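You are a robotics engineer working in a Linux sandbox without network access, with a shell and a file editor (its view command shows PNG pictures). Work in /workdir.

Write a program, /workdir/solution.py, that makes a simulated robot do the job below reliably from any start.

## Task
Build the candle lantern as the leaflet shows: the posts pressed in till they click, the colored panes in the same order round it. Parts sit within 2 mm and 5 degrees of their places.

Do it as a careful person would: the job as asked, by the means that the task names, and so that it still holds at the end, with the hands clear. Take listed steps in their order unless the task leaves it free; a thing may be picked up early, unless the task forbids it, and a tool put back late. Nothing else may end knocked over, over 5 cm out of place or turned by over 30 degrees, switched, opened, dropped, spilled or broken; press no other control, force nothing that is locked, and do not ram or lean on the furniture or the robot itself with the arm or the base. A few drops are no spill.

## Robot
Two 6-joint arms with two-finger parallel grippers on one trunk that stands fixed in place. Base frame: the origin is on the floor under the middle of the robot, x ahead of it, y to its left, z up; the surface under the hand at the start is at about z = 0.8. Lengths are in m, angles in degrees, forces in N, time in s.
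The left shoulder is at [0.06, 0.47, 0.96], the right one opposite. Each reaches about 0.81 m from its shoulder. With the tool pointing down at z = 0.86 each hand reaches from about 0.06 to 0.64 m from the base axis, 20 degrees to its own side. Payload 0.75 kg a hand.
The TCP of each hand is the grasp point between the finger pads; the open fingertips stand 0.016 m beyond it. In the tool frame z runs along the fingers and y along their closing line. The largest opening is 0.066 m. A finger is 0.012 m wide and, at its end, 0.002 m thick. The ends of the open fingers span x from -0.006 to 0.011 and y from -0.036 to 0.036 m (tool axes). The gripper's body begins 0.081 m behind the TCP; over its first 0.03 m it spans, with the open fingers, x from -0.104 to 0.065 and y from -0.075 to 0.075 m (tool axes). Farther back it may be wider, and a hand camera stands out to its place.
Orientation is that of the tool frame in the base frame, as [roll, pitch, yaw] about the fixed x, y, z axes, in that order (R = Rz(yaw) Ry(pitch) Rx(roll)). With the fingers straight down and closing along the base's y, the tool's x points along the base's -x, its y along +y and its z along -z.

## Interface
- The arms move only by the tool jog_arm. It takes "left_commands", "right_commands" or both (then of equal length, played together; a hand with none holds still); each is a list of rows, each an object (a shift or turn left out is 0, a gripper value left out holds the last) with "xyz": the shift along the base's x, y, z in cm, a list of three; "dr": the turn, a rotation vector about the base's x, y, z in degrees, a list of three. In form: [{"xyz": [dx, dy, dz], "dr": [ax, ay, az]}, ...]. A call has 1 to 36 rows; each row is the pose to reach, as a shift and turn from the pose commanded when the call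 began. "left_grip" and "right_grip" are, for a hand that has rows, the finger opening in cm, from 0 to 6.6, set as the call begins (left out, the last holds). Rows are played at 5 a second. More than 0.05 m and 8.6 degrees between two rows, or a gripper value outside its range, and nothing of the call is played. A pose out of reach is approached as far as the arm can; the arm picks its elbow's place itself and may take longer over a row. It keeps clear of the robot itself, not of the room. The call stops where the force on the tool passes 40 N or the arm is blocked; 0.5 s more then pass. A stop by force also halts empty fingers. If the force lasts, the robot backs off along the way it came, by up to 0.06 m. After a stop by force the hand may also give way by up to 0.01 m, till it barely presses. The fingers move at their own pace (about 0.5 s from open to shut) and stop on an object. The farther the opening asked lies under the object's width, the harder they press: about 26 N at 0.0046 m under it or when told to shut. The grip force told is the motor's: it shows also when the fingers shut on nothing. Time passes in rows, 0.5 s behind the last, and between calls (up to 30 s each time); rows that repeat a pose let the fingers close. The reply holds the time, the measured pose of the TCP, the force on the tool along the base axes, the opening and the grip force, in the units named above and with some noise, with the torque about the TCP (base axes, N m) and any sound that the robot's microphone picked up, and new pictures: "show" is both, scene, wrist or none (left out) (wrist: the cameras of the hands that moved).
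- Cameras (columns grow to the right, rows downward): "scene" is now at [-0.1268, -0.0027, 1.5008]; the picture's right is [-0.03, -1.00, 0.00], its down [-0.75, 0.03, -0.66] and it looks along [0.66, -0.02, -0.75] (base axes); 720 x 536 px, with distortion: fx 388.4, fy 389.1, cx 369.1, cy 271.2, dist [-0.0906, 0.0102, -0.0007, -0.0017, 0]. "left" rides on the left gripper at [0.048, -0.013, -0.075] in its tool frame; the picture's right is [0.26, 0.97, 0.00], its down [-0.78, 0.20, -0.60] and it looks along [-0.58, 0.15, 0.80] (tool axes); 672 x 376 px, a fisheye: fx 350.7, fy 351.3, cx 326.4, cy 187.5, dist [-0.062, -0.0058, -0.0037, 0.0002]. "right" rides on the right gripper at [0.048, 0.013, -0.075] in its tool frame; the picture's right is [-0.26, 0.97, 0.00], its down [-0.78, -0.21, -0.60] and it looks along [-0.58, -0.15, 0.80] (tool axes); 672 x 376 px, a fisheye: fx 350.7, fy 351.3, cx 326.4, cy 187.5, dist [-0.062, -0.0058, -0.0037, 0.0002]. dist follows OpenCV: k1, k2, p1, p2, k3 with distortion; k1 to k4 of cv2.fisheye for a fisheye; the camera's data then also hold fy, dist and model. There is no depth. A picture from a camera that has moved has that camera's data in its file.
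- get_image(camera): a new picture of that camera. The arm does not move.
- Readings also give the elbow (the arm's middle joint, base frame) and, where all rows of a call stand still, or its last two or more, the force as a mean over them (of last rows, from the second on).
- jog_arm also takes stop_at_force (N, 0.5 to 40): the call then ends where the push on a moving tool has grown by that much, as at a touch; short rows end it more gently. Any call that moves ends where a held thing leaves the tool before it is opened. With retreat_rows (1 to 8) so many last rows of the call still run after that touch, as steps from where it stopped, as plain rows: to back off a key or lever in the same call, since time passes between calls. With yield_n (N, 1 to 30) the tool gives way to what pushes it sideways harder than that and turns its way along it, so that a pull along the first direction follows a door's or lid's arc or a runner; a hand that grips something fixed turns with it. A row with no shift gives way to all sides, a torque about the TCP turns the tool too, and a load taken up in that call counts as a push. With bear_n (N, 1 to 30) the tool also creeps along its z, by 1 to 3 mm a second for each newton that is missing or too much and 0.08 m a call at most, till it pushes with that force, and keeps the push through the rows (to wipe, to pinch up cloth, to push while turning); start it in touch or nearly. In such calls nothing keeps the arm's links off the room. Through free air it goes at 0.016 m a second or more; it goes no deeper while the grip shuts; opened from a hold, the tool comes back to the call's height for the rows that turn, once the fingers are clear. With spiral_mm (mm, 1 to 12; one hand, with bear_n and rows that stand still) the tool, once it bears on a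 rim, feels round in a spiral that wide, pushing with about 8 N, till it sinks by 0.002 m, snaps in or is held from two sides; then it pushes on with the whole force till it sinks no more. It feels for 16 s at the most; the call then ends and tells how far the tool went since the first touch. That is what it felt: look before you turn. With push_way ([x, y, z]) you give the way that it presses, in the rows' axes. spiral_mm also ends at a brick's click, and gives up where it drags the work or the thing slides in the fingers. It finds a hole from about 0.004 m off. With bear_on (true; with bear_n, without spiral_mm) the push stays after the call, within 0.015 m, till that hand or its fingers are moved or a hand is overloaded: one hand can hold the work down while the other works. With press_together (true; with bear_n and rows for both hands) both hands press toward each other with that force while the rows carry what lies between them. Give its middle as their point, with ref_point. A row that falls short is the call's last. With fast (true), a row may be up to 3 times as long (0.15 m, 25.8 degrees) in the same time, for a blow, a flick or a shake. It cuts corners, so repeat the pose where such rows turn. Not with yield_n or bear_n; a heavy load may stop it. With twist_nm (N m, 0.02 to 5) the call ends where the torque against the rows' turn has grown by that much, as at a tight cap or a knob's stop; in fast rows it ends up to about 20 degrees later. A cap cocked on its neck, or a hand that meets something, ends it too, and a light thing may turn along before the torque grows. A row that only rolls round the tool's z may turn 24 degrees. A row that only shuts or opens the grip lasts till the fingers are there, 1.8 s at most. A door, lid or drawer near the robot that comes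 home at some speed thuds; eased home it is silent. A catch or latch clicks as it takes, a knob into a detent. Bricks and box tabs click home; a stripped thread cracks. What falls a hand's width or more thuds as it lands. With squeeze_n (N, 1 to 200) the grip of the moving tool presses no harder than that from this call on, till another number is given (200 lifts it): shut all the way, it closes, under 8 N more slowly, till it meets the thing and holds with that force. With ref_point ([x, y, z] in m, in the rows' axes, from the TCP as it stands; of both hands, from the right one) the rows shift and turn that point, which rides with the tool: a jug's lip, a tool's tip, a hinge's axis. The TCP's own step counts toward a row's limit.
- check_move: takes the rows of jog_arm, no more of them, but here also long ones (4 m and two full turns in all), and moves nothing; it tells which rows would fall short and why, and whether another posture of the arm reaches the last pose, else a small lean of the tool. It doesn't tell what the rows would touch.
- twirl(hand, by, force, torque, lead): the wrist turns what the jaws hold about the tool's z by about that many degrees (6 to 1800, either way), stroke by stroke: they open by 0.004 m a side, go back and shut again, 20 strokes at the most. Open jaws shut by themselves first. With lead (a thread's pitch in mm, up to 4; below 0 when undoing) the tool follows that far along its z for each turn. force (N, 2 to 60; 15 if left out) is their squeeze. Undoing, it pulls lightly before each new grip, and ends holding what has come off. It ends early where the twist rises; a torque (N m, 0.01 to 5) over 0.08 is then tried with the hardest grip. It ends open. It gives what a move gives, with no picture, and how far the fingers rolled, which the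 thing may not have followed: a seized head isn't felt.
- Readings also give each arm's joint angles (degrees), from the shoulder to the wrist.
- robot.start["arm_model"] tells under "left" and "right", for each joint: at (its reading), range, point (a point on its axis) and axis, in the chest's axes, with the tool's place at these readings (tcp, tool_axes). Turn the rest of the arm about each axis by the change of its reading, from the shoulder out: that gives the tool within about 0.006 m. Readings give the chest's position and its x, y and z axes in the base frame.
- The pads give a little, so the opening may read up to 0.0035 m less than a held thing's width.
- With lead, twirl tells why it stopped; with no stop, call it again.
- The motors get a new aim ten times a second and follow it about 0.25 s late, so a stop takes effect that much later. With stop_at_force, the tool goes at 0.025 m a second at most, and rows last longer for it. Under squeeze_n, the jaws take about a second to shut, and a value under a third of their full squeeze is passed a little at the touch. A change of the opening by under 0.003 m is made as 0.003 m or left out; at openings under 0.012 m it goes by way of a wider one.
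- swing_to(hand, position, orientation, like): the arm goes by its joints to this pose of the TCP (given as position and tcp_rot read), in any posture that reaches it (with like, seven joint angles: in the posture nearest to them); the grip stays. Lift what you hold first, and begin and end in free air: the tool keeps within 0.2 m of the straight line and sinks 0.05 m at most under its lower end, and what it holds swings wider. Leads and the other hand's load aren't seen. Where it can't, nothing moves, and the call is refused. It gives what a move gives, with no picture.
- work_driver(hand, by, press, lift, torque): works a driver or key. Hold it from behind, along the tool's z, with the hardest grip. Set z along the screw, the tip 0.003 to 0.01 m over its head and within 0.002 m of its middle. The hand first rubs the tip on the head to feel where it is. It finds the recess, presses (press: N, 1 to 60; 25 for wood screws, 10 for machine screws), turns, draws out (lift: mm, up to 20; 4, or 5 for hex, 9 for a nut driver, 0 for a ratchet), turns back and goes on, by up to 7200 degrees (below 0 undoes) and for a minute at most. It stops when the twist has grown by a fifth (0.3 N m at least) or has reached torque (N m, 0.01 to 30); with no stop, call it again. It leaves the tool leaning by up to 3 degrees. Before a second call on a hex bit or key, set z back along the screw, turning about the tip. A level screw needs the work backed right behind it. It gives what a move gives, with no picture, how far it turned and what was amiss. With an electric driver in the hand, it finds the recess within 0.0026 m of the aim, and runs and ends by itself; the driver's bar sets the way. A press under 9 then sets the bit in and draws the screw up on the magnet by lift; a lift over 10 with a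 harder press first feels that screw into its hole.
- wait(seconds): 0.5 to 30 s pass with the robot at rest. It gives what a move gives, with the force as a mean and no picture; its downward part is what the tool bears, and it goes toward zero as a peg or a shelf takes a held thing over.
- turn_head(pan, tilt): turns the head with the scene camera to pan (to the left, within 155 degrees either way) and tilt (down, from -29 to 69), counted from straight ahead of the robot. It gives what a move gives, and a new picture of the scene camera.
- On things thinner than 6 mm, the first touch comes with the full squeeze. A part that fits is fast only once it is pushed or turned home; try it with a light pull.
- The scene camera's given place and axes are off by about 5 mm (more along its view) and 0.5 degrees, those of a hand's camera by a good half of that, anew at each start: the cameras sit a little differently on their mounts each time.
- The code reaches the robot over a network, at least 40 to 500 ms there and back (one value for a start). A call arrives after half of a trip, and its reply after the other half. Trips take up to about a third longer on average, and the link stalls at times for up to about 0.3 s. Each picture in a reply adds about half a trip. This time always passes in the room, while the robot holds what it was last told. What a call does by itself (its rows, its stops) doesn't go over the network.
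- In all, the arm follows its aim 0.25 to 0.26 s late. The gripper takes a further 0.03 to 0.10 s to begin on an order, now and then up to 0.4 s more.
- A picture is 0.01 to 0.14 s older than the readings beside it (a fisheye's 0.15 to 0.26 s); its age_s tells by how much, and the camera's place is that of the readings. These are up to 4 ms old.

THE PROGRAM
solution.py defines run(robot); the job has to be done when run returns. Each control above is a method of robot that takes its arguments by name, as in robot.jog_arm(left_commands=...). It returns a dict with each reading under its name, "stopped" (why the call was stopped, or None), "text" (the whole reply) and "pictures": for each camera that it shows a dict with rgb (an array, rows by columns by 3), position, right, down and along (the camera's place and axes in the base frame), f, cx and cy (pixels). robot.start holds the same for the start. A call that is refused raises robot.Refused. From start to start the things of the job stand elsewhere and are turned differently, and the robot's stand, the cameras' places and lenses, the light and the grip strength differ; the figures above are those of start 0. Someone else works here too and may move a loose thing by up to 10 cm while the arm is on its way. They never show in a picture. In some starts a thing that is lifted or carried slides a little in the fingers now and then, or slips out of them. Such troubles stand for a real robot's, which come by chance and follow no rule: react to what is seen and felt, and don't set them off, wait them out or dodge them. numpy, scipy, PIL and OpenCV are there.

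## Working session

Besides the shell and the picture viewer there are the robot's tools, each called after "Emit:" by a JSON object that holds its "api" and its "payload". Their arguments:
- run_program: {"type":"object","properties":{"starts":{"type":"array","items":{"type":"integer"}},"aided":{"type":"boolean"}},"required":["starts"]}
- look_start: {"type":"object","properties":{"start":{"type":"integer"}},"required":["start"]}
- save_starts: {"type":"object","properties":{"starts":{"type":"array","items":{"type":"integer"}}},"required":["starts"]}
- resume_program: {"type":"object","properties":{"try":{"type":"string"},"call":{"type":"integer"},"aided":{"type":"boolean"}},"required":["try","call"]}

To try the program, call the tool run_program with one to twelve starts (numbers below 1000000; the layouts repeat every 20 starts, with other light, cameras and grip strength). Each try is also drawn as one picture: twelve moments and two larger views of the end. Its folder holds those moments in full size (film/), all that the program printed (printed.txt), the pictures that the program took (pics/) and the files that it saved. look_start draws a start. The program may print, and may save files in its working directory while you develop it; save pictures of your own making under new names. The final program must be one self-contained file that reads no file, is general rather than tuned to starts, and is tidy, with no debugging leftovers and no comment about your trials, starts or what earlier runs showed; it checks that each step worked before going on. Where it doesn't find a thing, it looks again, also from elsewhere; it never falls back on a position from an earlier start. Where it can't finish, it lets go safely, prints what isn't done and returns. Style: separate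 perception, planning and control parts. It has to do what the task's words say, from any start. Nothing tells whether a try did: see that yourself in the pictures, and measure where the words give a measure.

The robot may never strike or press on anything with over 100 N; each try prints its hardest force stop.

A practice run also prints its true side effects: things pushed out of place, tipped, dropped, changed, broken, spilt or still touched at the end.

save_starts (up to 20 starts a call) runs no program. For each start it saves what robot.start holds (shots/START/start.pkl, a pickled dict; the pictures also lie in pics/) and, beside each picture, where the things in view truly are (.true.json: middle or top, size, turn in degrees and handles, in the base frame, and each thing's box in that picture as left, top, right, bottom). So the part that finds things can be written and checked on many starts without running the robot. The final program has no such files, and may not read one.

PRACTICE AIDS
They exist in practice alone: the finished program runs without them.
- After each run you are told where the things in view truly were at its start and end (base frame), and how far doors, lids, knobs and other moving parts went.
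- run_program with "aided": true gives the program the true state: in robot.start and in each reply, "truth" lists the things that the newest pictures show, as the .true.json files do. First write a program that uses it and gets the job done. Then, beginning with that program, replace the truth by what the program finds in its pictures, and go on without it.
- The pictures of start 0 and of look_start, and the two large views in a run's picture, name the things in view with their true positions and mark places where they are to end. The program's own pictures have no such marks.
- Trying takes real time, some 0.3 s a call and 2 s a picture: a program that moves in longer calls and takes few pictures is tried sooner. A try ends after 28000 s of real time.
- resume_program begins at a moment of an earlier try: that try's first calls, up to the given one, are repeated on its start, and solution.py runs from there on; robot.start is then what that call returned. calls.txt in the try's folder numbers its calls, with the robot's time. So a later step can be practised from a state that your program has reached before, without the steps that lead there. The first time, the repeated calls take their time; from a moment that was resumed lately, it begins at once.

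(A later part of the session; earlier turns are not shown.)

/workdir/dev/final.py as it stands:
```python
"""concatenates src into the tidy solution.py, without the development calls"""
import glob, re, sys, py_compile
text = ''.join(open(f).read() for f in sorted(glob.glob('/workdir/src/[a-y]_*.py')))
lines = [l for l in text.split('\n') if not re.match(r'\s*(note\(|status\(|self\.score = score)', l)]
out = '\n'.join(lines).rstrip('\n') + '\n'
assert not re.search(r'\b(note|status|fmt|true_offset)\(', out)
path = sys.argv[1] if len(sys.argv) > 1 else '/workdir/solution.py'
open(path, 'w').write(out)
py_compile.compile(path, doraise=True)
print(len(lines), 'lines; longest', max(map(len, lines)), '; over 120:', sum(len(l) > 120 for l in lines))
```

```bash
cd /workdir && cat src/b_picture.py src/d_survey.py
```

```text
# ======================================================================================
# Perception: pictures, and the belief about arms and parts that is fitted to their edges
# ======================================================================================

class Picture:
    """One camera picture with its lens, and the edges in it."""

    DIRECTIONS = 8

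    def __init__(self, data):
        self.rgb = data["rgb"].astype(np.float32)
        self.size = np.array(self.rgb.shape[1::-1])
        self.focal, self.centre = np.array([data["f"], data["fy"]]), np.array([data["cx"], data["cy"]])
        self.distortion, self.fisheye = np.array(data["dist"]), data["model"] == "fisheye"
        axes = np.array([data["right"], data["down"], data["along"]]).T
        self.pose = posed(Rotation.from_matrix(axes).as_matrix(), data["position"])
        self.gaps = None

    def project(self, points):
        """Pixels of points that are given in the camera's frame."""
        xy, z, k = points[..., :2], points[..., 2:], self.distortion
        if self.fisheye:
            radius = np.linalg.norm(xy, axis=-1, keepdims=True) + 1e-12
            angle = np.minimum(np.arctan2(radius, z), 1.35)
            return xy / radius * angle * np.polyval([*k[::-1], 1], angle ** 2) * self.focal + self.centre
        xy = np.clip(xy / np.maximum(z, 0.01), -1.6, 1.6)
        square = np.sum(xy ** 2, axis=-1, keepdims=True)
        slant = np.array([k[3], k[2]])
        bent = xy * (np.polyval([k[4], k[1], k[0], 1], square) + 2 * (xy @ slant)[..., None]) + square * slant
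        return bent * self.focal + self.centre

    def project_edges(self, points, directions):
        """Pixels of edge points, and the edges' normals there."""
        pixels = self.project(points)
        along = unit(self.project(points + 1e-4 * directions) - pixels)
        return pixels, along[..., ::-1] * (-1, 1)

    def sample(self, pixels):
        grid = pixels.astype(np.float32).reshape(len(pixels), -1, 2)
        values = cv2.remap(self.rgb, grid, None, cv2.INTER_CUBIC, borderMode=cv2.BORDER_REPLICATE)
        return values.reshape(*pixels.shape[:-1], 3)

    def shows(self, pixels):
        inside = np.all((pixels > 4) & (pixels < self.size - 5), axis=-1)
        return inside & (np.linalg.norm(pixels - self.centre, axis=-1) < (335 if self.fisheye else np.inf))

    def edge_gaps(self, pixels, normals):
        """How far each pixel is from an edge that runs the same way."""
        if self.gaps is None:
            smooth = cv2.GaussianBlur(np.log(self.rgb + 20), None, 1.0)
            across, down = (cv2.Sobel(smooth, cv2.CV_32F, *order) / 8 for order in ((1, 0), (0, 1)))
            edges = cv2.Canny((across * 1000).astype(np.int16), (down * 1000).astype(np.int16), 18, 32,
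                              L2gradient=True) > 0
            angle = np.arctan2(2 * np.sum(across * down, 2), np.sum(across ** 2 - down ** 2, 2)) / 2
            sector = np.pi / self.DIRECTIONS
            self.gaps = np.array([cv2.distanceTransform(
                np.uint8(~(edges & (np.abs(wrap(angle - k * sector, np.pi)) < sector))), cv2.DIST_L2, 3)
                for k in range(self.DIRECTIONS)])
        column, row = np.moveaxis(np.clip(np.rint(pixels), 0, self.size - 1).astype(int), -1, 0)
        way = np.rint(np.arctan2(normals[..., 1], normals[..., 0]) / np.pi * self.DIRECTIONS).astype(int)
        return self.gaps[way % self.DIRECTIONS, row, column]

    def find_edges(self, pixels, normals, reach):
        """For each pixel, the offset along its normal to the most likely edge, and that edge's weight."""
        offsets = np.arange(-reach - 1.5, reach + 1.6, 0.25)
        line = pixels[:, None] + offsets[:, None] * normals[:, None]
        along = normals[:, None, ::-1] * (1, -1)
        profile = sum(self.sample(line + k * along) for k in (-1.2, 0, 1.2)) / 3
        slope = np.linalg.norm(profile[:, 6:] - profile[:, :-6], axis=2)
        offsets = offsets[3:-3]
        contrast = slope / (profile[:, 3:-3].mean(2) + 20)
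        peaks = np.zeros(slope.shape, bool)
        peaks[:, 1:-1] = (slope[:, 1:-1] >= slope[:, :-2]) & (slope[:, 1:-1] > slope[:, 2:])
        merit = peaks * np.minimum(contrast, 0.3) * np.exp(-(offsets / reach) ** 2)
        rows, best = np.arange(len(pixels)), np.clip(merit.argmax(1), 1, len(offsets) - 2)
        before, peak, after = (slope[rows, best + k] for k in (-1, 0, 1))
        fine = np.clip((before - after) / (before - 2 * peak + after - 1e-9) / 2, -1, 1) * 0.25
        return offsets[best] + fine, peaks[rows, best] * np.clip((contrast[rows, best] - 0.04) / 0.12, 0, 1)


class Match(NamedTuple):
    """How well a part's silhouette, at a place and in an attitude, covers its colours in a picture."""
    score: float
    place: np.ndarray
    attitude: np.ndarray


class Guess(NamedTuple):
    """Where a survey takes a part to be, and how far that may be off."""
    pose: np.ndarray
    deviations: np.ndarray

    @property
    def rough(self):
        return self.deviations[0] > 4 * MM


class Survey:
    """Finds parts in a picture of the head's camera by their colours and silhouettes."""

    # Logarithms, counted from the mat's colour: red and blue over green, their spreads, and the range of green.
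    COLOURS = {"mat": (0.0, 0.0, 0.025, 0.025, -0.45, 0.08), "table": (0.26, -0.24, 0.035, 0.04, -0.45, 0.3),
               "walnut": (0.4, -0.28, 0.045, 0.07, -1.0, -0.35), "white": (0.11, -0.06, 0.05, 0.07, -0.15, 0.55),
               "gold": (0.26, -0.76, 0.09, 0.18, -1.1, -0.2), "pink": (0.31, -0.02, 0.05, 0.05, -0.7, 0.1),
               "blue": (-0.09, 0.22, 0.05, 0.06, -0.6, 0.15), "green": (-0.05, -0.21, 0.05, 0.055, -0.7, 0.1),
               "yellow": (0.21, -0.47, 0.045, 0.08, -0.25, 0.35), "other": (0.1, 0.0, 0.25, 0.25, -2.0, 0.6)}
    FEATURES = np.array([[1, 0, 0], [-1, -1, 1], [0, 1, 0]])
    TILE, MARGIN = 0.06, 300
    MAT_ERROR, FALLEN_ERROR, BUMP_ERROR = spread(3, 0.5, 0.2, 1), spread(8, 3, 5, 8), spread(4, 0, 8, 2)
    RACKS = {"post": (0, MM * np.array([(55, y, 12) for y in (-105, -35, 35, 105)])),
             "pane": (1, MM * np.array([(x, -65, 0) for x in (-75, -25, 25, 75)]))}

    def __init__(self, picture, earlier=None):
        """Whatever an earlier survey has left unexplained is taken for clutter."""
        self.picture, self.view = picture, inverse(picture.pose)
        self.maps = self.colour_maps()
        self.covered = 1 - self.maps["mat"] - self.maps["table"]
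        self.floors = []
        self.mats = self.find_mats()
        self.floors = [(mat, MAT_HALF) for mat in self.mats]
        self.covered = np.zeros_like(self.covered)
        if earlier and gap_between(picture.pose, earlier.picture.pose)[1] < 0.2 * DEG:
            for colour, clutter in earlier.maps.items():
                self.maps[colour] *= 1 - cv2.dilate(clutter, np.ones((2, 2)))

    def pixels(self, points):
        return self.picture.project(apply(self.view, points)) + self.MARGIN

    def colour_maps(self):
        """For each colour, how surely each pixel has it. The mats serve as the white balance."""
        ground = np.mgrid[0.28:0.62:0.01, -0.5:0.5:0.01, TABLE:1].reshape(3, -1).T
        logs = np.log(self.picture.sample(self.pixels(ground) - self.MARGIN).clip(0) + 8)
        red, blue, bright = (logs @ self.FEATURES).T
        wood = red - blue > np.median(red - blue)
        mat = np.median(logs[(red < np.median(red[wood]) - 0.15) & (bright > np.median(bright[wood]) - 0.5)], axis=0)
        logs, odds = np.log(self.picture.rgb + 8), {}
        for colour, (red, blue, red_spread, blue_spread, darkest, brightest) in self.COLOURS.items():
            light = np.clip(logs[..., 1:2] - mat[1], darkest, brightest)
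            misses = (logs - np.minimum(mat + light + (red, 0, blue), np.log(255 + 8))) @ self.FEATURES
            squares = np.sum((misses / (red_spread, blue_spread, 0.06)) ** 2, axis=2)
            odds[colour] = (1 + squares / 8) ** -5.5 / (red_spread * blue_spread * (brightest - darkest))
        total = sum(odds.values())
        return {colour: np.pad(np.float32(value / total), self.MARGIN) for colour, value in odds.items()}

    def resting(self, place, attitude):
        """The pose of a part that rests at this place: on the plinth, on a mat or on the bare table."""
        height = max((frame[2, 3] for frame, half in self.floors if within(frame, half, place)), default=TABLE)
        return shift(*place[:2], height) @ attitude

    def silhouette(self, patches, pose):
        """The corner in the picture and, by colour, the masks of convex patches (corners, colours) at this pose."""
        corners, colours = apply(pose, patches[0]), patches[1]
        outlines, names = self.pixels(corners), sorted(set(colours))
        corner = outlines.min((0, 1)).astype(int) - 4
        canvas = np.zeros((outlines.max((0, 1)).astype(int) + 6 - corner)[::-1], np.uint8)
        for k in np.argsort(-np.linalg.norm(apply(self.view, corners.mean(1)), axis=1)):
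            hull = cv2.convexHull(np.int32((outlines[k] - corner) * 16))
            cv2.fillConvexPoly(canvas, hull, 1 + names.index(colours[k]), shift=4)
        return corner, {name: np.float32(canvas == 1 + k) for k, name in enumerate(names) if np.any(canvas == 1 + k)}

    def match(self, patches, place, attitude, reach):
        """The best match within so many pixels of a place."""
        pose = self.resting(place, attitude)
        (left, top), masks = self.silhouette(patches, pose)
        outside, scores = 1 - sum(masks.values()), 0
        window = np.s_[top - reach:top + outside.shape[0] + reach, left - reach:left + outside.shape[1] + reach]
        for colour, mask in masks.items():
            seen = self.maps[colour][window]
            own = cv2.matchTemplate(np.maximum(seen, 0.3 * self.covered[window]), mask, cv2.TM_CCORR)
            spill = cv2.matchTemplate(seen, cv2.dilate(mask, np.ones((7, 7))) * outside, cv2.TM_CCORR)
            scores += np.sqrt(mask.sum()) * own / (mask.sum() + spill)
        _, score, _, best = cv2.minMaxLoc(scores / sum(np.sqrt(mask.sum()) for mask in masks.values()))
        here, *aside = self.pixels(pose[:3, 3] + MM * np.array([0 * X, X, Y]))
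        offset = np.linalg.solve((aside - here).T, np.array(best) - reach)
        return Match(score, place + MM * np.r_[offset, 0], attitude)

    def search(self, patches, attitudes, zone):
        """Score and pose of the best match in a zone (frame, half sides): tile by tile, then by ever finer turns."""
        frame, half = zone[0], np.array(zone[1])
        tile = min(self.TILE, 2 * half.min())
        reach, matches = int(tile / (3.2 * MM)), []

        def best(candidates, count):
            inside = [match for match in candidates if within(frame, half + 0.02, match.place)]
            return sorted(inside, key=lambda match: -match.score)[:count]

        def nearby(match, step):
            return [self.match(patches, match.place, turn(Z * yaw) @ match.attitude, 3) for yaw in (0, -step, step)]

        rows = [(np.arange(count) - (count - 1) / 2) * tile for count in np.ceil(2 * half / tile)]
        for place in apply(frame, list(itertools.product(*rows, [0]))):
            if (self.picture.shows(self.pixels(place) - self.MARGIN)
                    and self.match(patches, place, attitudes[0], reach).score > 0.15):
                matches += best([self.match(patches, place, attitude, reach) for attitude in attitudes], 1)
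        for step in (8, 4, 2, 1) if len(attitudes) > 1 else ():
            matches = [finer for match in best(matches, 4) for finer in best(nearby(match, step * DEG), 1)]
        score, place, attitude = next(iter(best(matches, 1)), Match(0, frame[:3, 3], attitudes[0]))
        return score, self.resting(place, attitude)

    def explain(self, patches, pose):
        """Takes a part that is found out of the colour maps."""
        (left, top), masks = self.silhouette(patches, pose)
        mask = cv2.dilate(sum(masks.values()), np.ones((3, 3)))
        window = np.s_[top:top + mask.shape[0], left:left + mask.shape[1]]
        self.covered[window] = np.maximum(self.covered[window], mask)
        for colour in {*masks, "gold"}:
            self.maps[colour][window] *= 1 - mask

    @staticmethod
    def patches(parts):
        """The corners and the colours of the solids of parts (name, shape, pose)."""
        solids = [(apply(pose, np.resize(solid.corners(), (24, 3))), solid.colour or name.split()[0])
                  for name, shape, pose in parts for solid in shape.solids]
        return np.array([corners for corners, _ in solids]), [colour for _, colour in solids]

    def find_mats(self):
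        """The mat of the posts and that of the panes, if both are seen."""
        attitudes = [level(0, 0, MAT_TOP - TABLE, yaw * DEG) for yaw in (0, -12, 12, -24, 24)]
        found = [self.search(self.patches([("mat", MAT, shift())]), attitudes, (shift(0.45, y, TABLE), (0.2, 0.2)))
                 for y in (0.3, -0.25)]
        return [pose for score, pose in found] if min(score for score, _ in found) > 0.35 else []

    def whereabouts(self, kind, heading):
        """How a kind of part may rest, the usual way first: the least score, the attitudes, the zone and the error."""
        posts, panes = self.mats
        bench = between(posts, panes, 0.5) @ shift(x=0.01), (0.19, gap_between(posts, panes)[0] / 2 + 0.26)
        post_rack, pane_rack = (posts @ shift(x=0.055), (0.005, 0.12)), (panes @ shift(y=-0.065), (0.09, 0.015))
        plinth = level(0, 0, PLINTH_TOP - TABLE, heading - 37.5 * DEG)
        return {
            "plinth": [(0.4, turned(plinth, 90, 15), bench, spread(3, 0.5, 0.2, 2))],
            "top": [(0.4, turned(shift(), 180, 15), bench, spread(3, 3, 3, 2))],
            "candle": [(0.52, [shift()] * 2, bench, spread(5, 4, 10, 0.1)),
                       (0.35, turned(CANDLE_LYING, 360, 30), bench, self.FALLEN_ERROR)],
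            "post": [(0.33, [level(0, 0, 12 * MM, yaw_of(posts))], post_rack, spread(2.5, 1, 1.5, 3)),
                     (0.38, turned(POST_LYING, 180, 15), bench, self.FALLEN_ERROR),
                     (0.4, [POST_STANDING] * 2, bench, spread(7, 2, 6, 20))],
            "pane": [(0.33, [level(0, 0, 0, yaw_of(panes) + 90 * DEG)], pane_rack, spread(2, 1, 1.5, 1.5)),
                     (0.4, turned(PANE_LYING, 180, 15), bench, self.FALLEN_ERROR)],
        }[kind]

    def racked(self, kind, pose):
        """The pose, put at the nearest place of the part's rack."""
        mat, places = self.RACKS[kind]
        places = apply(self.mats[mat], places)
        return posed(pose, places[np.linalg.norm(places - pose[:3, 3], axis=1).argmin()])

    def find(self, name, shape, fixed=(), heading=0.0, thorough=False):
        """Guesses at the pose of a part, which may have others (name, shape, pose) fixed to it.

        The first match will do, unless the search is thorough and the part is in no rack.
        """
        kind, patches, guesses = name.split()[-1], self.patches([(name, shape, shift()), *fixed]), []
        ways = self.whereabouts(kind, heading)
        for _ in range(1 + thorough):
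            for index, (least, attitudes, zone, deviations) in enumerate(ways):
                score, pose = self.search(patches, attitudes, zone)
                self.score = score
                if score > least and index == 0 and kind in self.RACKS:
                    self.explain(patches, pose)
                    return [Guess(self.racked(kind, pose), np.hypot(deviations, thorough * self.BUMP_ERROR))]
                if score > least:
                    guesses.append(Guess(pose, deviations))
                    if not thorough:
                        break
            for guess in guesses:
                self.explain(patches, guess.pose)
        return guesses

    def find_lantern(self, fixed, heading):
        """Guesses at the plinth, with the parts on it, turned by no more than an eighth from a heading."""
        guesses = self.find("plinth", PLINTH, fixed, heading)
        self.floors += [(guess.pose, PLINTH_HALF) for guess in guesses]
        return guesses
```

```bash
cd /workdir && export OMP_NUM_THREADS=1 && cp -r src src_v044 && python3 dev/final.py && grep -n "score = score\|note\|status\|truth" solution.py; python3 -m pyflakes solution.py 2>&1 | head; cp solution.py final_v045.py; grep -n "#" solution.py | cut -c1-150 | head -50
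```

```text
2292 lines; longest 120 ; over 120: 0
python3.13: No module named pyflakes
15:# ======================================================================================
16:# Geometry: poses, the arms and the parts
17:# ======================================================================================
377:# Poses on a level surface: a post on its tenon, and parts on their sides with their middles over the origin.
383:# ======================================================================================
384:# Perception: pictures, and the belief about arms and parts that is fitted to their edges
385:# ======================================================================================
499:    slack: np.ndarray = None  # how far it may have slid unnoticed
500:    fast: bool = False        # it is one piece with its parent
872:    # Logarithms, counted from the mat's colour: red and blue over green, their spreads, and the range of green.
1046:# ======================================================================================
1047:# Planning: the leaflet's steps, grips, routes, and where the lantern has to stand for them
1048:# ======================================================================================
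1062:    grips: list                # tool poses in the part's frame, the best first
1063:    symmetry: int              # turns about its z axis that leave it alike
1064:    width: float               # between the pads
1065:    opening: float             # of the fingers on their way to it
1066:    easy_tilt: float           # of the tool, up to which the part and its place stay well in view
1067:    lift: float = 0.0          # that frees it from its rack
1068:    depth: float = 0.0         # from the rim of its place down to its seat
1069:    foot: float = 0.0          # height of the face that goes in first
1070:    half: float = 0.0          # half the length of that face
1071:    play: float = 0.0          # to each side, in its place
1072:    glide: float = 0.0         # how far it may slide down by itself where the fingers cannot follow
1073:    slide: float = 0.0         # how far it may slide down between the pads and still be held
1074:    covers: bool = False       # it hides the lantern from the camera of the hand that holds it
1075:    clicks: bool = False       # it has to be pressed home
1076:    handle_cost: float = 0.0   # of using it as a handle to slide the lantern
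1077:    rescues: tuple = ()        # grips that serve only to pick it up when it has fallen over
1078:    postures: tuple = ()       # in which it can rest on a level surface
1079:    graze: float = 0.0         # how deep the margin round the gripper may reach into that surface
1080:    least_gap: float = 1 * MM  # between the gripper and other things
1151:    any_side: bool = False  # the lantern still looks alike from all four sides
1270:    # Grips
1376:    # Routes
1437:    # Stands
1551:# ======================================================================================
1552:# Control: soft, sticky joints are brought to the poses that the belief asks for
1553:# ======================================================================================
1789:# ======================================================================================
1790:# The job: each step is done, checked, and tried again where it went wrong
1791:# ======================================================================================
1811:    # Getting about
1840:    # Finding things
1944:    # Taking hold
2027:    # Fitting
2176:    # Sliding the lantern
2207:    # The whole
```

Emit:
{"api": "run_program", "payload": {"starts": [112,113,114,115,116,117,118,119,120,121,122,123]}}

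```text
start 112: the program ran to its end; ended at 943 s after 451 calls; force stops 0; side effects: none; picture: runs/045_start112/film.png
truly, at the start (base frame, m): lantern plinth middle [0.346, 0.075, 0.809], turned -56.0 degrees; votive candle middle [0.523, 0.437, 0.819], turned 98.0 degrees; blue pane middle [0.352, -0.277, 0.857], turned -93.0 degrees; pink pane middle [0.452, -0.283, 0.857], turned -93.0 degrees; yellow pane middle [0.302, -0.275, 0.857], turned -93.0 degrees; green pane middle [0.402, -0.28, 0.857], turned -93.0 degrees; lantern top middle [0.306, -0.144, 0.836], turned 79.0 degrees; grooved post middle [0.435, 0.465, 0.87], turned -91.0 degrees; grooved post middle [0.434, 0.395, 0.87], turned -91.0 degrees; grooved post middle [0.433, 0.325, 0.87], turned -91.0 degrees; grooved post middle [0.432, 0.255, 0.87], turned -91.0 degrees; pane board middle [0.38, -0.214, 0.81], turned -93.0 degrees; self-inking stamp middle [0.55, 0.22, 0.835], turned -90.0 degrees; leaflet middle [0.608, -0.19, 0.933], turned -90.0 degrees; post board middle [0.378, 0.36, 0.81], turned -91.0 degrees; open ink pad middle [0.555, 0.11, 0.807], turned -90.0 degrees
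truly, at the end (base frame, m): lantern plinth middle [0.344, 0.037, 0.809], turned -77.0 degrees; blue pane middle [0.334, 0.084, 0.867], turned 13.0 degrees; pink pane middle [0.297, 0.025, 0.867], turned 103.0 degrees; yellow pane middle [0.391, 0.048, 0.867], turned 103.0 degrees; green pane middle [0.355, -0.01, 0.867], turned -167.0 degrees; lantern top middle [0.344, 0.037, 0.947], turned 13.0 degrees; grooved post middle [0.308, -0.021, 0.869], turned -77.0 degrees; grooved post middle [0.286, 0.073, 0.869], turned -77.0 degrees; grooved post middle [0.402, 0.001, 0.869], turned -78.0 degrees; grooved post middle [0.38, 0.094, 0.869], turned -77.0 degrees; post board middle [0.377, 0.36, 0.81], turned -91.0 degrees; gift tag middle [0.57, 0.535, 0.8], turned -95.0 degrees; gift tag middle [0.58, 0.615, 0.8], turned -84.0 degrees; paper creaser middle [0.575, 0.468, 0.803], turned -90.0 degrees; card blank middle [0.57, 0.755, 0.8], turned -94.0 degrees; rubber stamp middle [0.55, 0.38, 0.834], turned -90.0 degrees
The lantern is built.

start 113: the program ran to its end; ended at 1195 s after 483 calls; force stops 0; side effects: none; picture: runs/045_start113/film.png
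truly, at the start (base frame, m): lantern plinth middle [0.435, -0.005, 0.809], turned -20.0 degrees; votive candle middle [0.481, 0.228, 0.832], turned 147.0 degrees; blue pane middle [0.451, -0.341, 0.857], turned -87.0 degrees; pink pane middle [0.551, -0.336, 0.857], turned -87.0 degrees; yellow pane middle [0.401, -0.344, 0.857], turned -87.0 degrees; green pane middle [0.501, -0.339, 0.857], turned -87.0 degrees; lantern top middle [0.504, -0.197, 0.836], turned 15.0 degrees; grooved post middle [0.516, 0.431, 0.87], turned -86.0 degrees; grooved post middle [0.521, 0.361, 0.87], turned -86.0 degrees; grooved post middle [0.526, 0.292, 0.87], turned -86.0 degrees; grooved post middle [0.531, 0.222, 0.87], turned -86.0 degrees; pane board middle [0.472, -0.275, 0.81], turned -87.0 degrees; card blank middle [0.67, 0.705, 0.8], turned -94.0 degrees; gift tag middle [0.68, 0.565, 0.8], turned -84.0 degrees
truly, at the end (base frame, m): lantern plinth middle [0.432, -0.041, 0.809], turned 4.0 degrees; blue pane middle [0.48, -0.039, 0.867], turned -86.0 degrees; pink pane middle [0.429, 0.006, 0.867], turned -176.0 degrees; yellow pane middle [0.435, -0.089, 0.867], turned -176.0 degrees; green pane middle [0.384, -0.044, 0.867], turned -86.0 degrees; lantern top middle [0.431, -0.042, 0.947], turned -86.0 degrees; grooved post middle [0.483, -0.086, 0.869], turned -177.0 degrees; grooved post middle [0.387, -0.092, 0.869], turned 94.0 degrees; grooved post middle [0.477, 0.01, 0.869], turned 4.0 degrees; grooved post middle [0.381, 0.003, 0.869], turned 4.0 degrees; post board middle [0.467, 0.323, 0.81], turned -86.0 degrees
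truly, parts that move: calculator equals key slides from 0 (shut) to 2 (open) mm: -0 at the start, -0 to -0 on the way, -0 at the end; calculator plus key slides from 0 (shut) to 2 (open) mm: -0 at the start, -0 to -0 on the way, -0 at the end; calculator times key slides from 0 (shut) to 2 (open) mm: -0 at the start, -0 to -0 on the way, -0 at the end; calculator three key slides from 0 (shut) to 2 (open) mm: -0 at the start, -0 to -0 on the way, -0 at the end; calculator zero key slides from 0 (shut) to 2 (open) mm: -0 at the start, -0 to -0 on the way, -0 at the end
The lantern is built.

start 114: the program ran to its end; ended at 1027 s after 531 calls; force stops 0; side effects: none; picture: runs/045_start114/film.png
truly, at the start (base frame, m): lantern plinth middle [0.443, -0.063, 0.809], turned 122.0 degrees; votive candle middle [0.469, 0.328, 0.832], turned -109.0 degrees; blue pane middle [0.455, -0.435, 0.857], turned -90.0 degrees; pink pane middle [0.555, -0.435, 0.857], turned -90.0 degrees; yellow pane middle [0.405, -0.435, 0.857], turned -90.0 degrees; green pane middle [0.505, -0.435, 0.857], turned -90.0 degrees; lantern top middle [0.4, -0.237, 0.836], turned 5.0 degrees; grooved post middle [0.536, 0.312, 0.87], turned -90.0 degrees; grooved post middle [0.536, 0.242, 0.87], turned -90.0 degrees; grooved post middle [0.536, 0.172, 0.87], turned -90.0 degrees; grooved post middle [0.536, 0.102, 0.87], turned -90.0 degrees; pane board middle [0.48, -0.37, 0.81], turned -90.0 degrees; card blank middle [0.67, 0.605, 0.8], turned -94.0 degrees; leaflet middle [0.708, -0.34, 0.933], turned -90.0 degrees; booklet middle [0.69, 0.765, 0.801], turned -87.0 degrees; gift tag middle [0.68, 0.465, 0.8], turned -84.0 degrees
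truly, at the end (base frame, m): lantern plinth middle [0.441, -0.089, 0.809], turned -89.0 degrees; blue pane middle [0.442, -0.137, 0.867], turned -179.0 degrees; pink pane middle [0.489, -0.088, 0.867], turned -89.0 degrees; yellow pane middle [0.393, -0.09, 0.867], turned -89.0 degrees; green pane middle [0.44, -0.041, 0.867], turned -178.0 degrees; lantern top middle [0.44, -0.089, 0.947], turned 1.0 degrees; grooved post middle [0.392, -0.042, 0.869], turned -179.0 degrees; grooved post middle [0.488, -0.04, 0.869], turned 91.0 degrees; grooved post middle [0.394, -0.138, 0.869], turned 2.0 degrees; grooved post middle [0.49, -0.136, 0.869], turned 1.0 degrees; pane board middle [0.478, -0.37, 0.81], turned -90.0 degrees
The lantern is built.

start 115: the program ran to its end; ended at 1034 s after 468 calls; force stops 0; side effects: none; picture: runs/045_start115/film.png
truly, at the start (base frame, m): lantern plinth middle [0.424, 0.091, 0.809], turned -33.0 degrees; votive candle middle [0.379, 0.397, 0.832], turned -40.0 degrees; blue pane middle [0.389, -0.29, 0.857], turned -93.0 degrees; pink pane middle [0.489, -0.295, 0.857], turned -93.0 degrees; yellow pane middle [0.339, -0.287, 0.857], turned -93.0 degrees; green pane middle [0.439, -0.292, 0.857], turned -93.0 degrees; lantern top middle [0.459, -0.097, 0.836], turned -107.0 degrees; grooved post middle [0.454, 0.484, 0.87], turned -90.0 degrees; grooved post middle [0.454, 0.414, 0.87], turned -90.0 degrees; grooved post middle [0.455, 0.344, 0.87], turned -90.0 degrees; grooved post middle [0.455, 0.274, 0.87], turned -90.0 degrees; pane board middle [0.417, -0.226, 0.81], turned -93.0 degrees; post board middle [0.399, 0.379, 0.81], turned -90.0 degrees; self-inking stamp middle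 [0.6, 0.22, 0.835], turned -90.0 degrees; rubber stamp middle [0.6, 0.3, 0.834], turned -90.0 degrees; open ink pad middle [0.605, 0.11, 0.807], turned -90.0 degrees
truly, at the end (base frame, m): lantern plinth middle [0.377, 0.047, 0.809], turned 5.0 degrees; blue pane middle [0.425, 0.051, 0.867], turned -85.0 degrees; pink pane middle [0.373, 0.095, 0.867], turned -175.0 degrees; yellow pane middle [0.382, -0.001, 0.867], turned 5.0 degrees; green pane middle [0.329, 0.042, 0.867], turned -85.0 degrees; lantern top middle [0.377, 0.048, 0.947], turned -85.0 degrees; grooved post middle [0.43, 0.004, 0.869], turned -84.0 degrees; grooved post middle [0.334, -0.006, 0.869], turned 5.0 degrees; grooved post middle [0.42, 0.099, 0.869], turned -175.0 degrees; grooved post middle [0.325, 0.09, 0.869], turned 5.0 degrees; post board middle [0.399, 0.379, 0.81], turned -90.0 degrees; gift tag middle [0.62, 0.535, 0.8], turned -95.0 degrees; gift tag middle [0.63, 0.615, 0.8], turned -84.0 degrees; paper creaser middle [0.624, 0.465, 0.803], turned -86.0 degrees
truly, parts that move: calculator two key slides from 0 (shut) to 2 (open) mm: -0 at the start, -0 to -0 on the way, -0 at the end
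The lantern is built.

start 116: the program ran to its end; ended at 910 s after 431 calls; force stops 0; side effects: none; picture: runs/045_start116/film.png
truly, at the start (base frame, m): lantern plinth middle [0.419, 0.062, 0.809], turned -102.0 degrees; votive candle middle [0.409, 0.299, 0.832], turned 20.0 degrees; blue pane middle [0.407, -0.301, 0.857], turned -90.0 degrees; pink pane middle [0.507, -0.301, 0.857], turned -90.0 degrees; yellow pane middle [0.357, -0.301, 0.857], turned -90.0 degrees; green pane middle [0.457, -0.301, 0.857], turned -90.0 degrees; lantern top middle [0.357, -0.169, 0.836], turned 97.0 degrees; grooved post middle [0.456, 0.455, 0.87], turned -88.0 degrees; grooved post middle [0.458, 0.385, 0.87], turned -88.0 degrees; grooved post middle [0.46, 0.315, 0.87], turned -88.0 degrees; grooved post middle [0.462, 0.245, 0.87], turned -88.0 degrees; post board middle [0.404, 0.349, 0.81], turned -88.0 degrees; pane board middle [0.432, -0.236, 0.81], turned -90.0 degrees; self-inking stamp middle [0.6, 0.22, 0.835], turned -90.0 degrees; rubber stamp middle [0.6, 0.3, 0.834], turned -90.0 degrees; open ink pad middle [0.605, 0.11, 0.807], turned -90.0 degrees
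truly, at the end (base frame, m): lantern plinth middle [0.376, 0.005, 0.809], turned -86.0 degrees; blue pane middle [0.374, 0.053, 0.867], turned -176.0 degrees; pink pane middle [0.329, 0.002, 0.867], turned -86.0 degrees; yellow pane middle [0.424, 0.008, 0.867], turned 94.0 degrees; green pane middle [0.38, -0.042, 0.867], turned -176.0 degrees; lantern top middle [0.377, 0.006, 0.947], turned 4.0 degrees; grooved post middle [0.325, 0.05, 0.869], turned -176.0 degrees; grooved post middle [0.421, 0.057, 0.869], turned 4.0 degrees; grooved post middle [0.332, -0.046, 0.869], turned -176.0 degrees; grooved post middle [0.428, -0.039, 0.869], turned -177.0 degrees; post board middle [0.403, 0.349, 0.81], turned -88.0 degrees; gift tag middle [0.62, 0.535, 0.8], turned -95.0 degrees; gift tag middle [0.63, 0.615, 0.8], turned -84.0 degrees; paper creaser middle [0.624, 0.465, 0.803], turned -86.0 degrees
truly, parts that move: calculator plus key slides from 0 (shut) to 2 (open) mm: -0 at the start, -0 to -0 on the way, -0 at the end; calculator times key slides from 0 (shut) to 2 (open) mm: -0 at the start, -0 to -0 on the way, -0 at the end
The lantern is built.

start 117: the program ran to its end; ended at 1199 s after 584 calls; force stops 0; side effects: none; picture: runs/045_start117/film.png
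truly, at the start (base frame, m): lantern plinth middle [0.498, 0.087, 0.809], turned -24.0 degrees; votive candle middle [0.364, 0.262, 0.829], turned -156.0 degrees; blue pane middle [0.459, -0.26, 0.857], turned -89.0 degrees; pink pane middle [0.559, -0.258, 0.857], turned -89.0 degrees; yellow pane middle [0.409, -0.261, 0.857], turned -89.0 degrees; green pane middle [0.509, -0.259, 0.857], turned -89.0 degrees; lantern top middle [0.434, -0.117, 0.836], turned 39.0 degrees; grooved post middle [0.535, 0.465, 0.87], turned -90.0 degrees; grooved post middle [0.535, 0.395, 0.87], turned -90.0 degrees; grooved post middle [0.535, 0.325, 0.87], turned -90.0 degrees; grooved post middle [0.535, 0.255, 0.87], turned -90.0 degrees; card blank middle [0.67, 0.755, 0.8], turned -94.0 degrees
truly, at the end (base frame, m): lantern plinth middle [0.443, 0.044, 0.809], turned 88.0 degrees; blue pane middle [0.441, -0.004, 0.867], turned -2.0 degrees; pink pane middle [0.491, 0.042, 0.867], turned -92.0 degrees; yellow pane middle [0.395, 0.045, 0.867], turned -92.0 degrees; green pane middle [0.445, 0.092, 0.867], turned -2.0 degrees; lantern top middle [0.443, 0.044, 0.947], turned -2.0 degrees; grooved post middle [0.493, 0.09, 0.869], turned -3.0 degrees; grooved post middle [0.489, -0.006, 0.869], turned 89.0 degrees; grooved post middle [0.397, 0.093, 0.869], turned 88.0 degrees; grooved post middle [0.393, -0.002, 0.869], turned 88.0 degrees; post board middle [0.48, 0.36, 0.81], turned -90.0 degrees
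truly, parts that move: calculator two key slides from 0 (shut) to 2 (open) mm: -0 at the start, -0 to -0 on the way, -0 at the end; calculator zero key slides from 0 (shut) to 2 (open) mm: -0 at the start, -0 to -0 on the way, -0 at the end; calculator equals key slides from 0 (shut) to 2 (open) mm: -0 at the start, -0 to -0 on the way, -0 at the end
While fitting the candle: the candle cannot be found.
The lantern is built.

start 118: the program ran to its end; ended at 941 s after 419 calls; force stops 0; side effects: none; picture: runs/045_start118/film.png
truly, at the start (base frame, m): lantern plinth middle [0.352, 0.118, 0.809], turned -155.0 degrees; votive candle middle [0.281, 0.25, 0.832], turned 76.0 degrees; blue pane middle [0.338, -0.25, 0.857], turned -88.0 degrees; pink pane middle [0.438, -0.247, 0.857], turned -88.0 degrees; yellow pane middle [0.288, -0.251, 0.857], turned -88.0 degrees; green pane middle [0.388, -0.248, 0.857], turned -88.0 degrees; lantern top middle [0.396, -0.111, 0.836], turned -107.0 degrees; grooved post middle [0.431, 0.487, 0.87], turned -89.0 degrees; grooved post middle [0.432, 0.418, 0.87], turned -89.0 degrees; grooved post middle [0.433, 0.348, 0.87], turned -89.0 degrees; grooved post middle [0.434, 0.278, 0.87], turned -89.0 degrees; pane board middle [0.361, -0.184, 0.81], turned -88.0 degrees; leaflet middle [0.608, -0.14, 0.933], turned -90.0 degrees; post board middle [0.378, 0.382, 0.81], turned -89.0 degrees; self-inking stamp middle [0.55, 0.27, 0.835], turned -90.0 degrees; open ink pad middle [0.555, 0.16, 0.807], turned -90.0 degrees
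truly, at the end (base frame, m): lantern plinth middle [0.336, 0.054, 0.809], turned -169.0 degrees; blue pane middle [0.383, 0.063, 0.867], turned 101.0 degrees; pink pane middle [0.328, 0.101, 0.867], turned 11.0 degrees; yellow pane middle [0.345, 0.007, 0.867], turned 11.0 degrees; green pane middle [0.289, 0.046, 0.867], turned -79.0 degrees; lantern top middle [0.336, 0.054, 0.947], turned -79.0 degrees; grooved post middle [0.298, -0.002, 0.869], turned -79.0 degrees; grooved post middle [0.28, 0.092, 0.869], turned -79.0 degrees; grooved post middle [0.392, 0.016, 0.869], turned -79.0 degrees; grooved post middle [0.374, 0.11, 0.869], turned -79.0 degrees; post board middle [0.377, 0.382, 0.81], turned -89.0 degrees; gift tag middle [0.57, 0.585, 0.8], turned -95.0 degrees; paper creaser middle [0.574, 0.515, 0.803], turned -86.0 degrees; gift tag middle [0.58, 0.665, 0.8], turned -84.0 degrees; rubber stamp middle [0.55, 0.43, 0.834], turned -90.0 degrees; card blank middle [0.57, 0.805, 0.8], turned -94.0 degrees
The lantern is built.

start 119: the program ran to its end; ended at 1207 s after 585 calls; force stops 0; side effects: none; picture: runs/045_start119/film.png
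truly, at the start (base frame, m): lantern plinth middle [0.527, 0.084, 0.809], turned -27.0 degrees; votive candle middle [0.453, 0.225, 0.832], turned -140.0 degrees; blue pane middle [0.503, -0.279, 0.857], turned -88.0 degrees; pink pane middle [0.603, -0.275, 0.857], turned -88.0 degrees; yellow pane middle [0.453, -0.281, 0.857], turned -88.0 degrees; green pane middle [0.553, -0.277, 0.857], turned -88.0 degrees; lantern top middle [0.543, -0.09, 0.836], turned -6.0 degrees; grooved post middle [0.576, 0.475, 0.87], turned -90.0 degrees; grooved post middle [0.575, 0.405, 0.87], turned -90.0 degrees; grooved post middle [0.575, 0.335, 0.87], turned -90.0 degrees; grooved post middle [0.574, 0.265, 0.87], turned -90.0 degrees; pane board middle [0.526, -0.213, 0.81], turned -88.0 degrees; leaflet middle [0.758, -0.19, 0.933], turned -90.0 degrees
truly, at the end (base frame, m): lantern plinth middle [0.485, 0.061, 0.809], turned 89.0 degrees; blue pane middle [0.484, 0.013, 0.867], turned -1.0 degrees; pink pane middle [0.533, 0.06, 0.867], turned -91.0 degrees; yellow pane middle [0.437, 0.061, 0.867], turned -91.0 degrees; green pane middle [0.486, 0.109, 0.867], turned 180.0 degrees; lantern top middle [0.485, 0.061, 0.947], turned -1.0 degrees; grooved post middle [0.533, 0.108, 0.869], turned -1.0 degrees; grooved post middle [0.532, 0.012, 0.869], turned 89.0 degrees; grooved post middle [0.437, 0.109, 0.869], turned 89.0 degrees; grooved post middle [0.436, 0.013, 0.869], turned 90.0 degrees; post board middle [0.519, 0.371, 0.81], turned -90.0 degrees
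truly, parts that move: calculator two key slides from 0 (shut) to 2 (open) mm: -0 at the start, -0 to -0 on the way, -0 at the end; calculator zero key slides from 0 (shut) to 2 (open) mm: -0 at the start, -0 to -0 on the way, -0 at the end; calculator equals key slides from 0 (shut) to 2 (open) mm: -0 at the start, -0 to -0 on the way, -0 at the end
While fitting the fourth post: the fourth post has slid too far between the pads.
The lantern is built.

start 120: the program ran to its end; ended at 986 s after 486 calls; force stops 0; side effects: none; picture: runs/045_start120/film.png
truly, at the start (base frame, m): lantern plinth middle [0.378, 0.016, 0.809], turned 165.0 degrees; votive candle middle [0.39, 0.34, 0.832], turned 149.0 degrees; blue pane middle [0.342, -0.324, 0.857], turned -91.0 degrees; pink pane middle [0.442, -0.325, 0.857], turned -91.0 degrees; yellow pane middle [0.292, -0.323, 0.857], turned -91.0 degrees; green pane middle [0.392, -0.325, 0.857], turned -91.0 degrees; lantern top middle [0.332, -0.189, 0.836], turned -172.0 degrees; grooved post middle [0.44, 0.415, 0.87], turned -91.0 degrees; grooved post middle [0.438, 0.345, 0.87], turned -91.0 degrees; grooved post middle [0.436, 0.275, 0.87], turned -91.0 degrees; grooved post middle [0.434, 0.205, 0.87], turned -91.0 degrees; pane board middle [0.368, -0.259, 0.81], turned -91.0 degrees; leaflet middle [0.604, -0.247, 0.933], turned -89.0 degrees; self-inking stamp middle [0.55, 0.17, 0.835], turned -90.0 degrees; open ink pad middle [0.555, 0.06, 0.807], turned -90.0 degrees; post board middle [0.382, 0.311, 0.81], turned -91.0 degrees
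truly, at the end (base frame, m): lantern plinth middle [0.33, -0.024, 0.809], turned -179.0 degrees; blue pane middle [0.282, -0.025, 0.867], turned 91.0 degrees; pink pane middle [0.331, -0.072, 0.867], turned 1.0 degrees; yellow pane middle [0.329, 0.024, 0.867], turned 1.0 degrees; green pane middle [0.377, -0.023, 0.867], turned -89.0 degrees; lantern top middle [0.329, -0.024, 0.947], turned -89.0 degrees; grooved post middle [0.283, -0.073, 0.869], turned -89.0 degrees; grooved post middle [0.281, 0.023, 0.869], turned -88.0 degrees; grooved post middle [0.379, -0.07, 0.869], turned 91.0 degrees; grooved post middle [0.377, 0.025, 0.869], turned -89.0 degrees; gift tag middle [0.58, 0.565, 0.8], turned -84.0 degrees; card blank middle [0.57, 0.705, 0.8], turned -94.0 degrees; gift tag middle [0.57, 0.485, 0.8], turned -95.0 degrees; post board middle [0.381, 0.312, 0.81], turned -92.0 degrees; paper creaser middle [0.574, 0.415, 0.803], turned -86.0 degrees; pane board middle [0.361, -0.26, 0.81], turned -92.0 degrees
The lantern is built.

start 121: the program ran to its end; ended at 1160 s after 533 calls; force stops 0; side effects: none; picture: runs/045_start121/film.png
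truly, at the start (base frame, m): lantern plinth middle [0.459, 0.122, 0.809], turned 3.0 degrees; votive candle middle [0.468, 0.259, 0.828], turned -130.0 degrees; blue pane middle [0.416, -0.214, 0.857], turned -89.0 degrees; pink pane middle [0.516, -0.212, 0.857], turned -89.0 degrees; yellow pane middle [0.366, -0.215, 0.857], turned -89.0 degrees; green pane middle [0.466, -0.213, 0.857], turned -89.0 degrees; lantern top middle [0.426, -0.046, 0.836], turned -163.0 degrees; grooved post middle [0.467, 0.541, 0.87], turned -87.0 degrees; grooved post middle [0.471, 0.471, 0.87], turned -87.0 degrees; grooved post middle [0.475, 0.401, 0.87], turned -87.0 degrees; grooved post middle [0.479, 0.331, 0.87], turned -87.0 degrees; pane board middle [0.44, -0.148, 0.81], turned -89.0 degrees; leaflet middle [0.658, -0.14, 0.933], turned -90.0 degrees; self-inking stamp middle [0.6, 0.27, 0.835], turned -90.0 degrees; post board middle [0.418, 0.433, 0.81], turned -87.0 degrees; open ink pad middle [0.605, 0.16, 0.807], turned -90.0 degrees
truly, at the end (base frame, m): lantern plinth middle [0.393, 0.097, 0.809], turned 179.0 degrees; blue pane middle [0.441, 0.096, 0.867], turned 89.0 degrees; pink pane middle [0.394, 0.145, 0.867], turned -1.0 degrees; yellow pane middle [0.393, 0.049, 0.867], turned 179.0 degrees; green pane middle [0.345, 0.097, 0.867], turned -91.0 degrees; lantern top middle [0.393, 0.097, 0.947], turned -91.0 degrees; grooved post middle [0.346, 0.146, 0.869], turned 88.0 degrees; grooved post middle [0.442, 0.144, 0.869], turned 179.0 degrees; grooved post middle [0.344, 0.05, 0.869], turned 179.0 degrees; grooved post middle [0.44, 0.048, 0.869], turned 177.0 degrees; post board middle [0.417, 0.433, 0.81], turned -87.0 degrees; gift tag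 middle [0.62, 0.585, 0.8], turned -95.0 degrees; paper creaser middle [0.624, 0.515, 0.803], turned -86.0 degrees; rubber stamp middle [0.6, 0.43, 0.834], turned -90.0 degrees; gift tag middle [0.63, 0.665, 0.8], turned -84.0 degrees
truly, parts that move: calculator two key slides from 0 (shut) to 2 (open) mm: -0 at the start, -0 to -0 on the way, -0 at the end; calculator zero key slides from 0 (shut) to 2 (open) mm: -0 at the start, -0 to -0 on the way, -0 at the end; calculator equals key slides from 0 (shut) to 2 (open) mm: -0 at the start, -0 to -0 on the way, -0 at the end
The lantern is built.

start 122: the program ran to its end; ended at 1358 s after 561 calls; force stops 0; side effects: none; picture: runs/045_start122/film.png
truly, at the start (base frame, m): lantern plinth middle [0.344, 0.0, 0.809], turned -109.0 degrees; votive candle middle [0.478, 0.087, 0.829], turned -142.0 degrees; blue pane middle [0.338, -0.387, 0.857], turned -95.0 degrees; pink pane middle [0.437, -0.395, 0.857], turned -95.0 degrees; yellow pane middle [0.288, -0.383, 0.857], turned -95.0 degrees; green pane middle [0.387, -0.391, 0.857], turned -95.0 degrees; lantern top middle [0.374, -0.243, 0.836], turned -95.0 degrees; grooved post middle [0.435, 0.365, 0.87], turned -90.0 degrees; grooved post middle [0.435, 0.295, 0.87], turned -90.0 degrees; grooved post middle [0.435, 0.225, 0.87], turned -90.0 degrees; grooved post middle [0.435, 0.155, 0.87], turned -90.0 degrees; pane board middle [0.368, -0.325, 0.81], turned -95.0 degrees; leaflet middle [0.608, -0.29, 0.933], turned -90.0 degrees; post board middle [0.38, 0.26, 0.81], turned -90.0 degrees; self-inking stamp middle [0.55, 0.12, 0.835], turned -90.0 degrees; open ink pad middle [0.555, 0.01, 0.807], turned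 -90.0 degrees
truly, at the end (base frame, m): lantern plinth middle [0.331, -0.071, 0.809], turned -95.0 degrees; blue pane middle [0.334, -0.023, 0.867], turned -4.0 degrees; pink pane middle [0.283, -0.067, 0.867], turned 86.0 degrees; yellow pane middle [0.379, -0.074, 0.867], turned 85.0 degrees; green pane middle [0.327, -0.118, 0.867], turned 175.0 degrees; lantern top middle [0.331, -0.072, 0.947], turned 175.0 degrees; grooved post middle [0.375, -0.123, 0.869], turned 175.0 degrees; grooved post middle [0.279, -0.115, 0.869], turned 86.0 degrees; grooved post middle [0.383, -0.027, 0.869], turned -4.0 degrees; grooved post middle [0.287, -0.019, 0.869], turned 86.0 degrees; pane board middle [0.366, -0.325, 0.81], turned -95.0 degrees; card blank middle [0.57, 0.655, 0.8], turned -94.0 degrees; gift tag middle [0.58, 0.515, 0.8], turned -84.0 degrees; gift tag middle [0.57, 0.435, 0.8], turned -95.0 degrees; post board middle [0.38, 0.26, 0.81], turned -90.0 degrees
truly, parts that move: calculator equals key slides from 0 (shut) to 2 (open) mm: -0 at the start, -0 to -0 on the way, -0 at the end; calculator plus key slides from 0 (shut) to 2 (open) mm: -0 at the start, -0 to -0 on the way, -0 at the end
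The lantern is built.

start 123: the program ran to its end; ended at 900 s after 436 calls; force stops 0; side effects: none; picture: runs/045_start123/film.png
truly, at the start (base frame, m): lantern plinth middle [0.369, 0.091, 0.809], turned -1.0 degrees; votive candle middle [0.38, 0.504, 0.832], turned -63.0 degrees; blue pane middle [0.35, -0.294, 0.857], turned -93.0 degrees; pink pane middle [0.449, -0.3, 0.857], turned -93.0 degrees; yellow pane middle [0.3, -0.292, 0.857], turned -93.0 degrees; green pane middle [0.399, -0.297, 0.857], turned -93.0 degrees; lantern top middle [0.336, -0.107, 0.836], turned 99.0 degrees; grooved post middle [0.429, 0.454, 0.87], turned -88.0 degrees; grooved post middle [0.432, 0.384, 0.87], turned -88.0 degrees; grooved post middle [0.435, 0.314, 0.87], turned -88.0 degrees; grooved post middle [0.437, 0.245, 0.87], turned -88.0 degrees; pane board middle [0.378, -0.231, 0.81], turned -93.0 degrees; post board middle [0.378, 0.347, 0.81], turned -88.0 degrees; self-inking stamp middle [0.55, 0.22, 0.835], turned -90.0 degrees; open ink pad middle [0.555, 0.11, 0.807], turned -90.0 degrees; leaflet middle [0.608, -0.19, 0.933], turned -90.0 degrees
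truly, at the end (base frame, m): lantern plinth middle [0.345, 0.036, 0.809], turned 15.0 degrees; blue pane middle [0.391, 0.048, 0.867], turned 105.0 degrees; pink pane middle [0.333, 0.082, 0.867], turned -165.0 degrees; yellow pane middle [0.357, -0.011, 0.867], turned 15.0 degrees; green pane middle [0.299, 0.024, 0.867], turned -75.0 degrees; lantern top middle [0.345, 0.036, 0.947], turned 106.0 degrees; grooved post middle [0.311, -0.023, 0.869], turned -75.0 degrees; grooved post middle [0.286, 0.07, 0.869], turned -75.0 degrees; grooved post middle [0.404, 0.002, 0.869], turned 15.0 degrees; grooved post middle [0.379, 0.095, 0.869], turned -75.0 degrees; post board middle [0.378, 0.348, 0.81], turned -88.0 degrees; gift tag middle [0.57, 0.535, 0.8], turned -95.0 degrees; gift tag middle [0.58, 0.615, 0.8], turned -84.0 degrees; paper creaser middle [0.574, 0.465, 0.803], turned -86.0 degrees; card blank middle [0.57, 0.755, 0.8], turned -94.0 degrees; rubber stamp middle [0.55, 0.38, 0.834], turned -90.0 degrees
The lantern is built.
```

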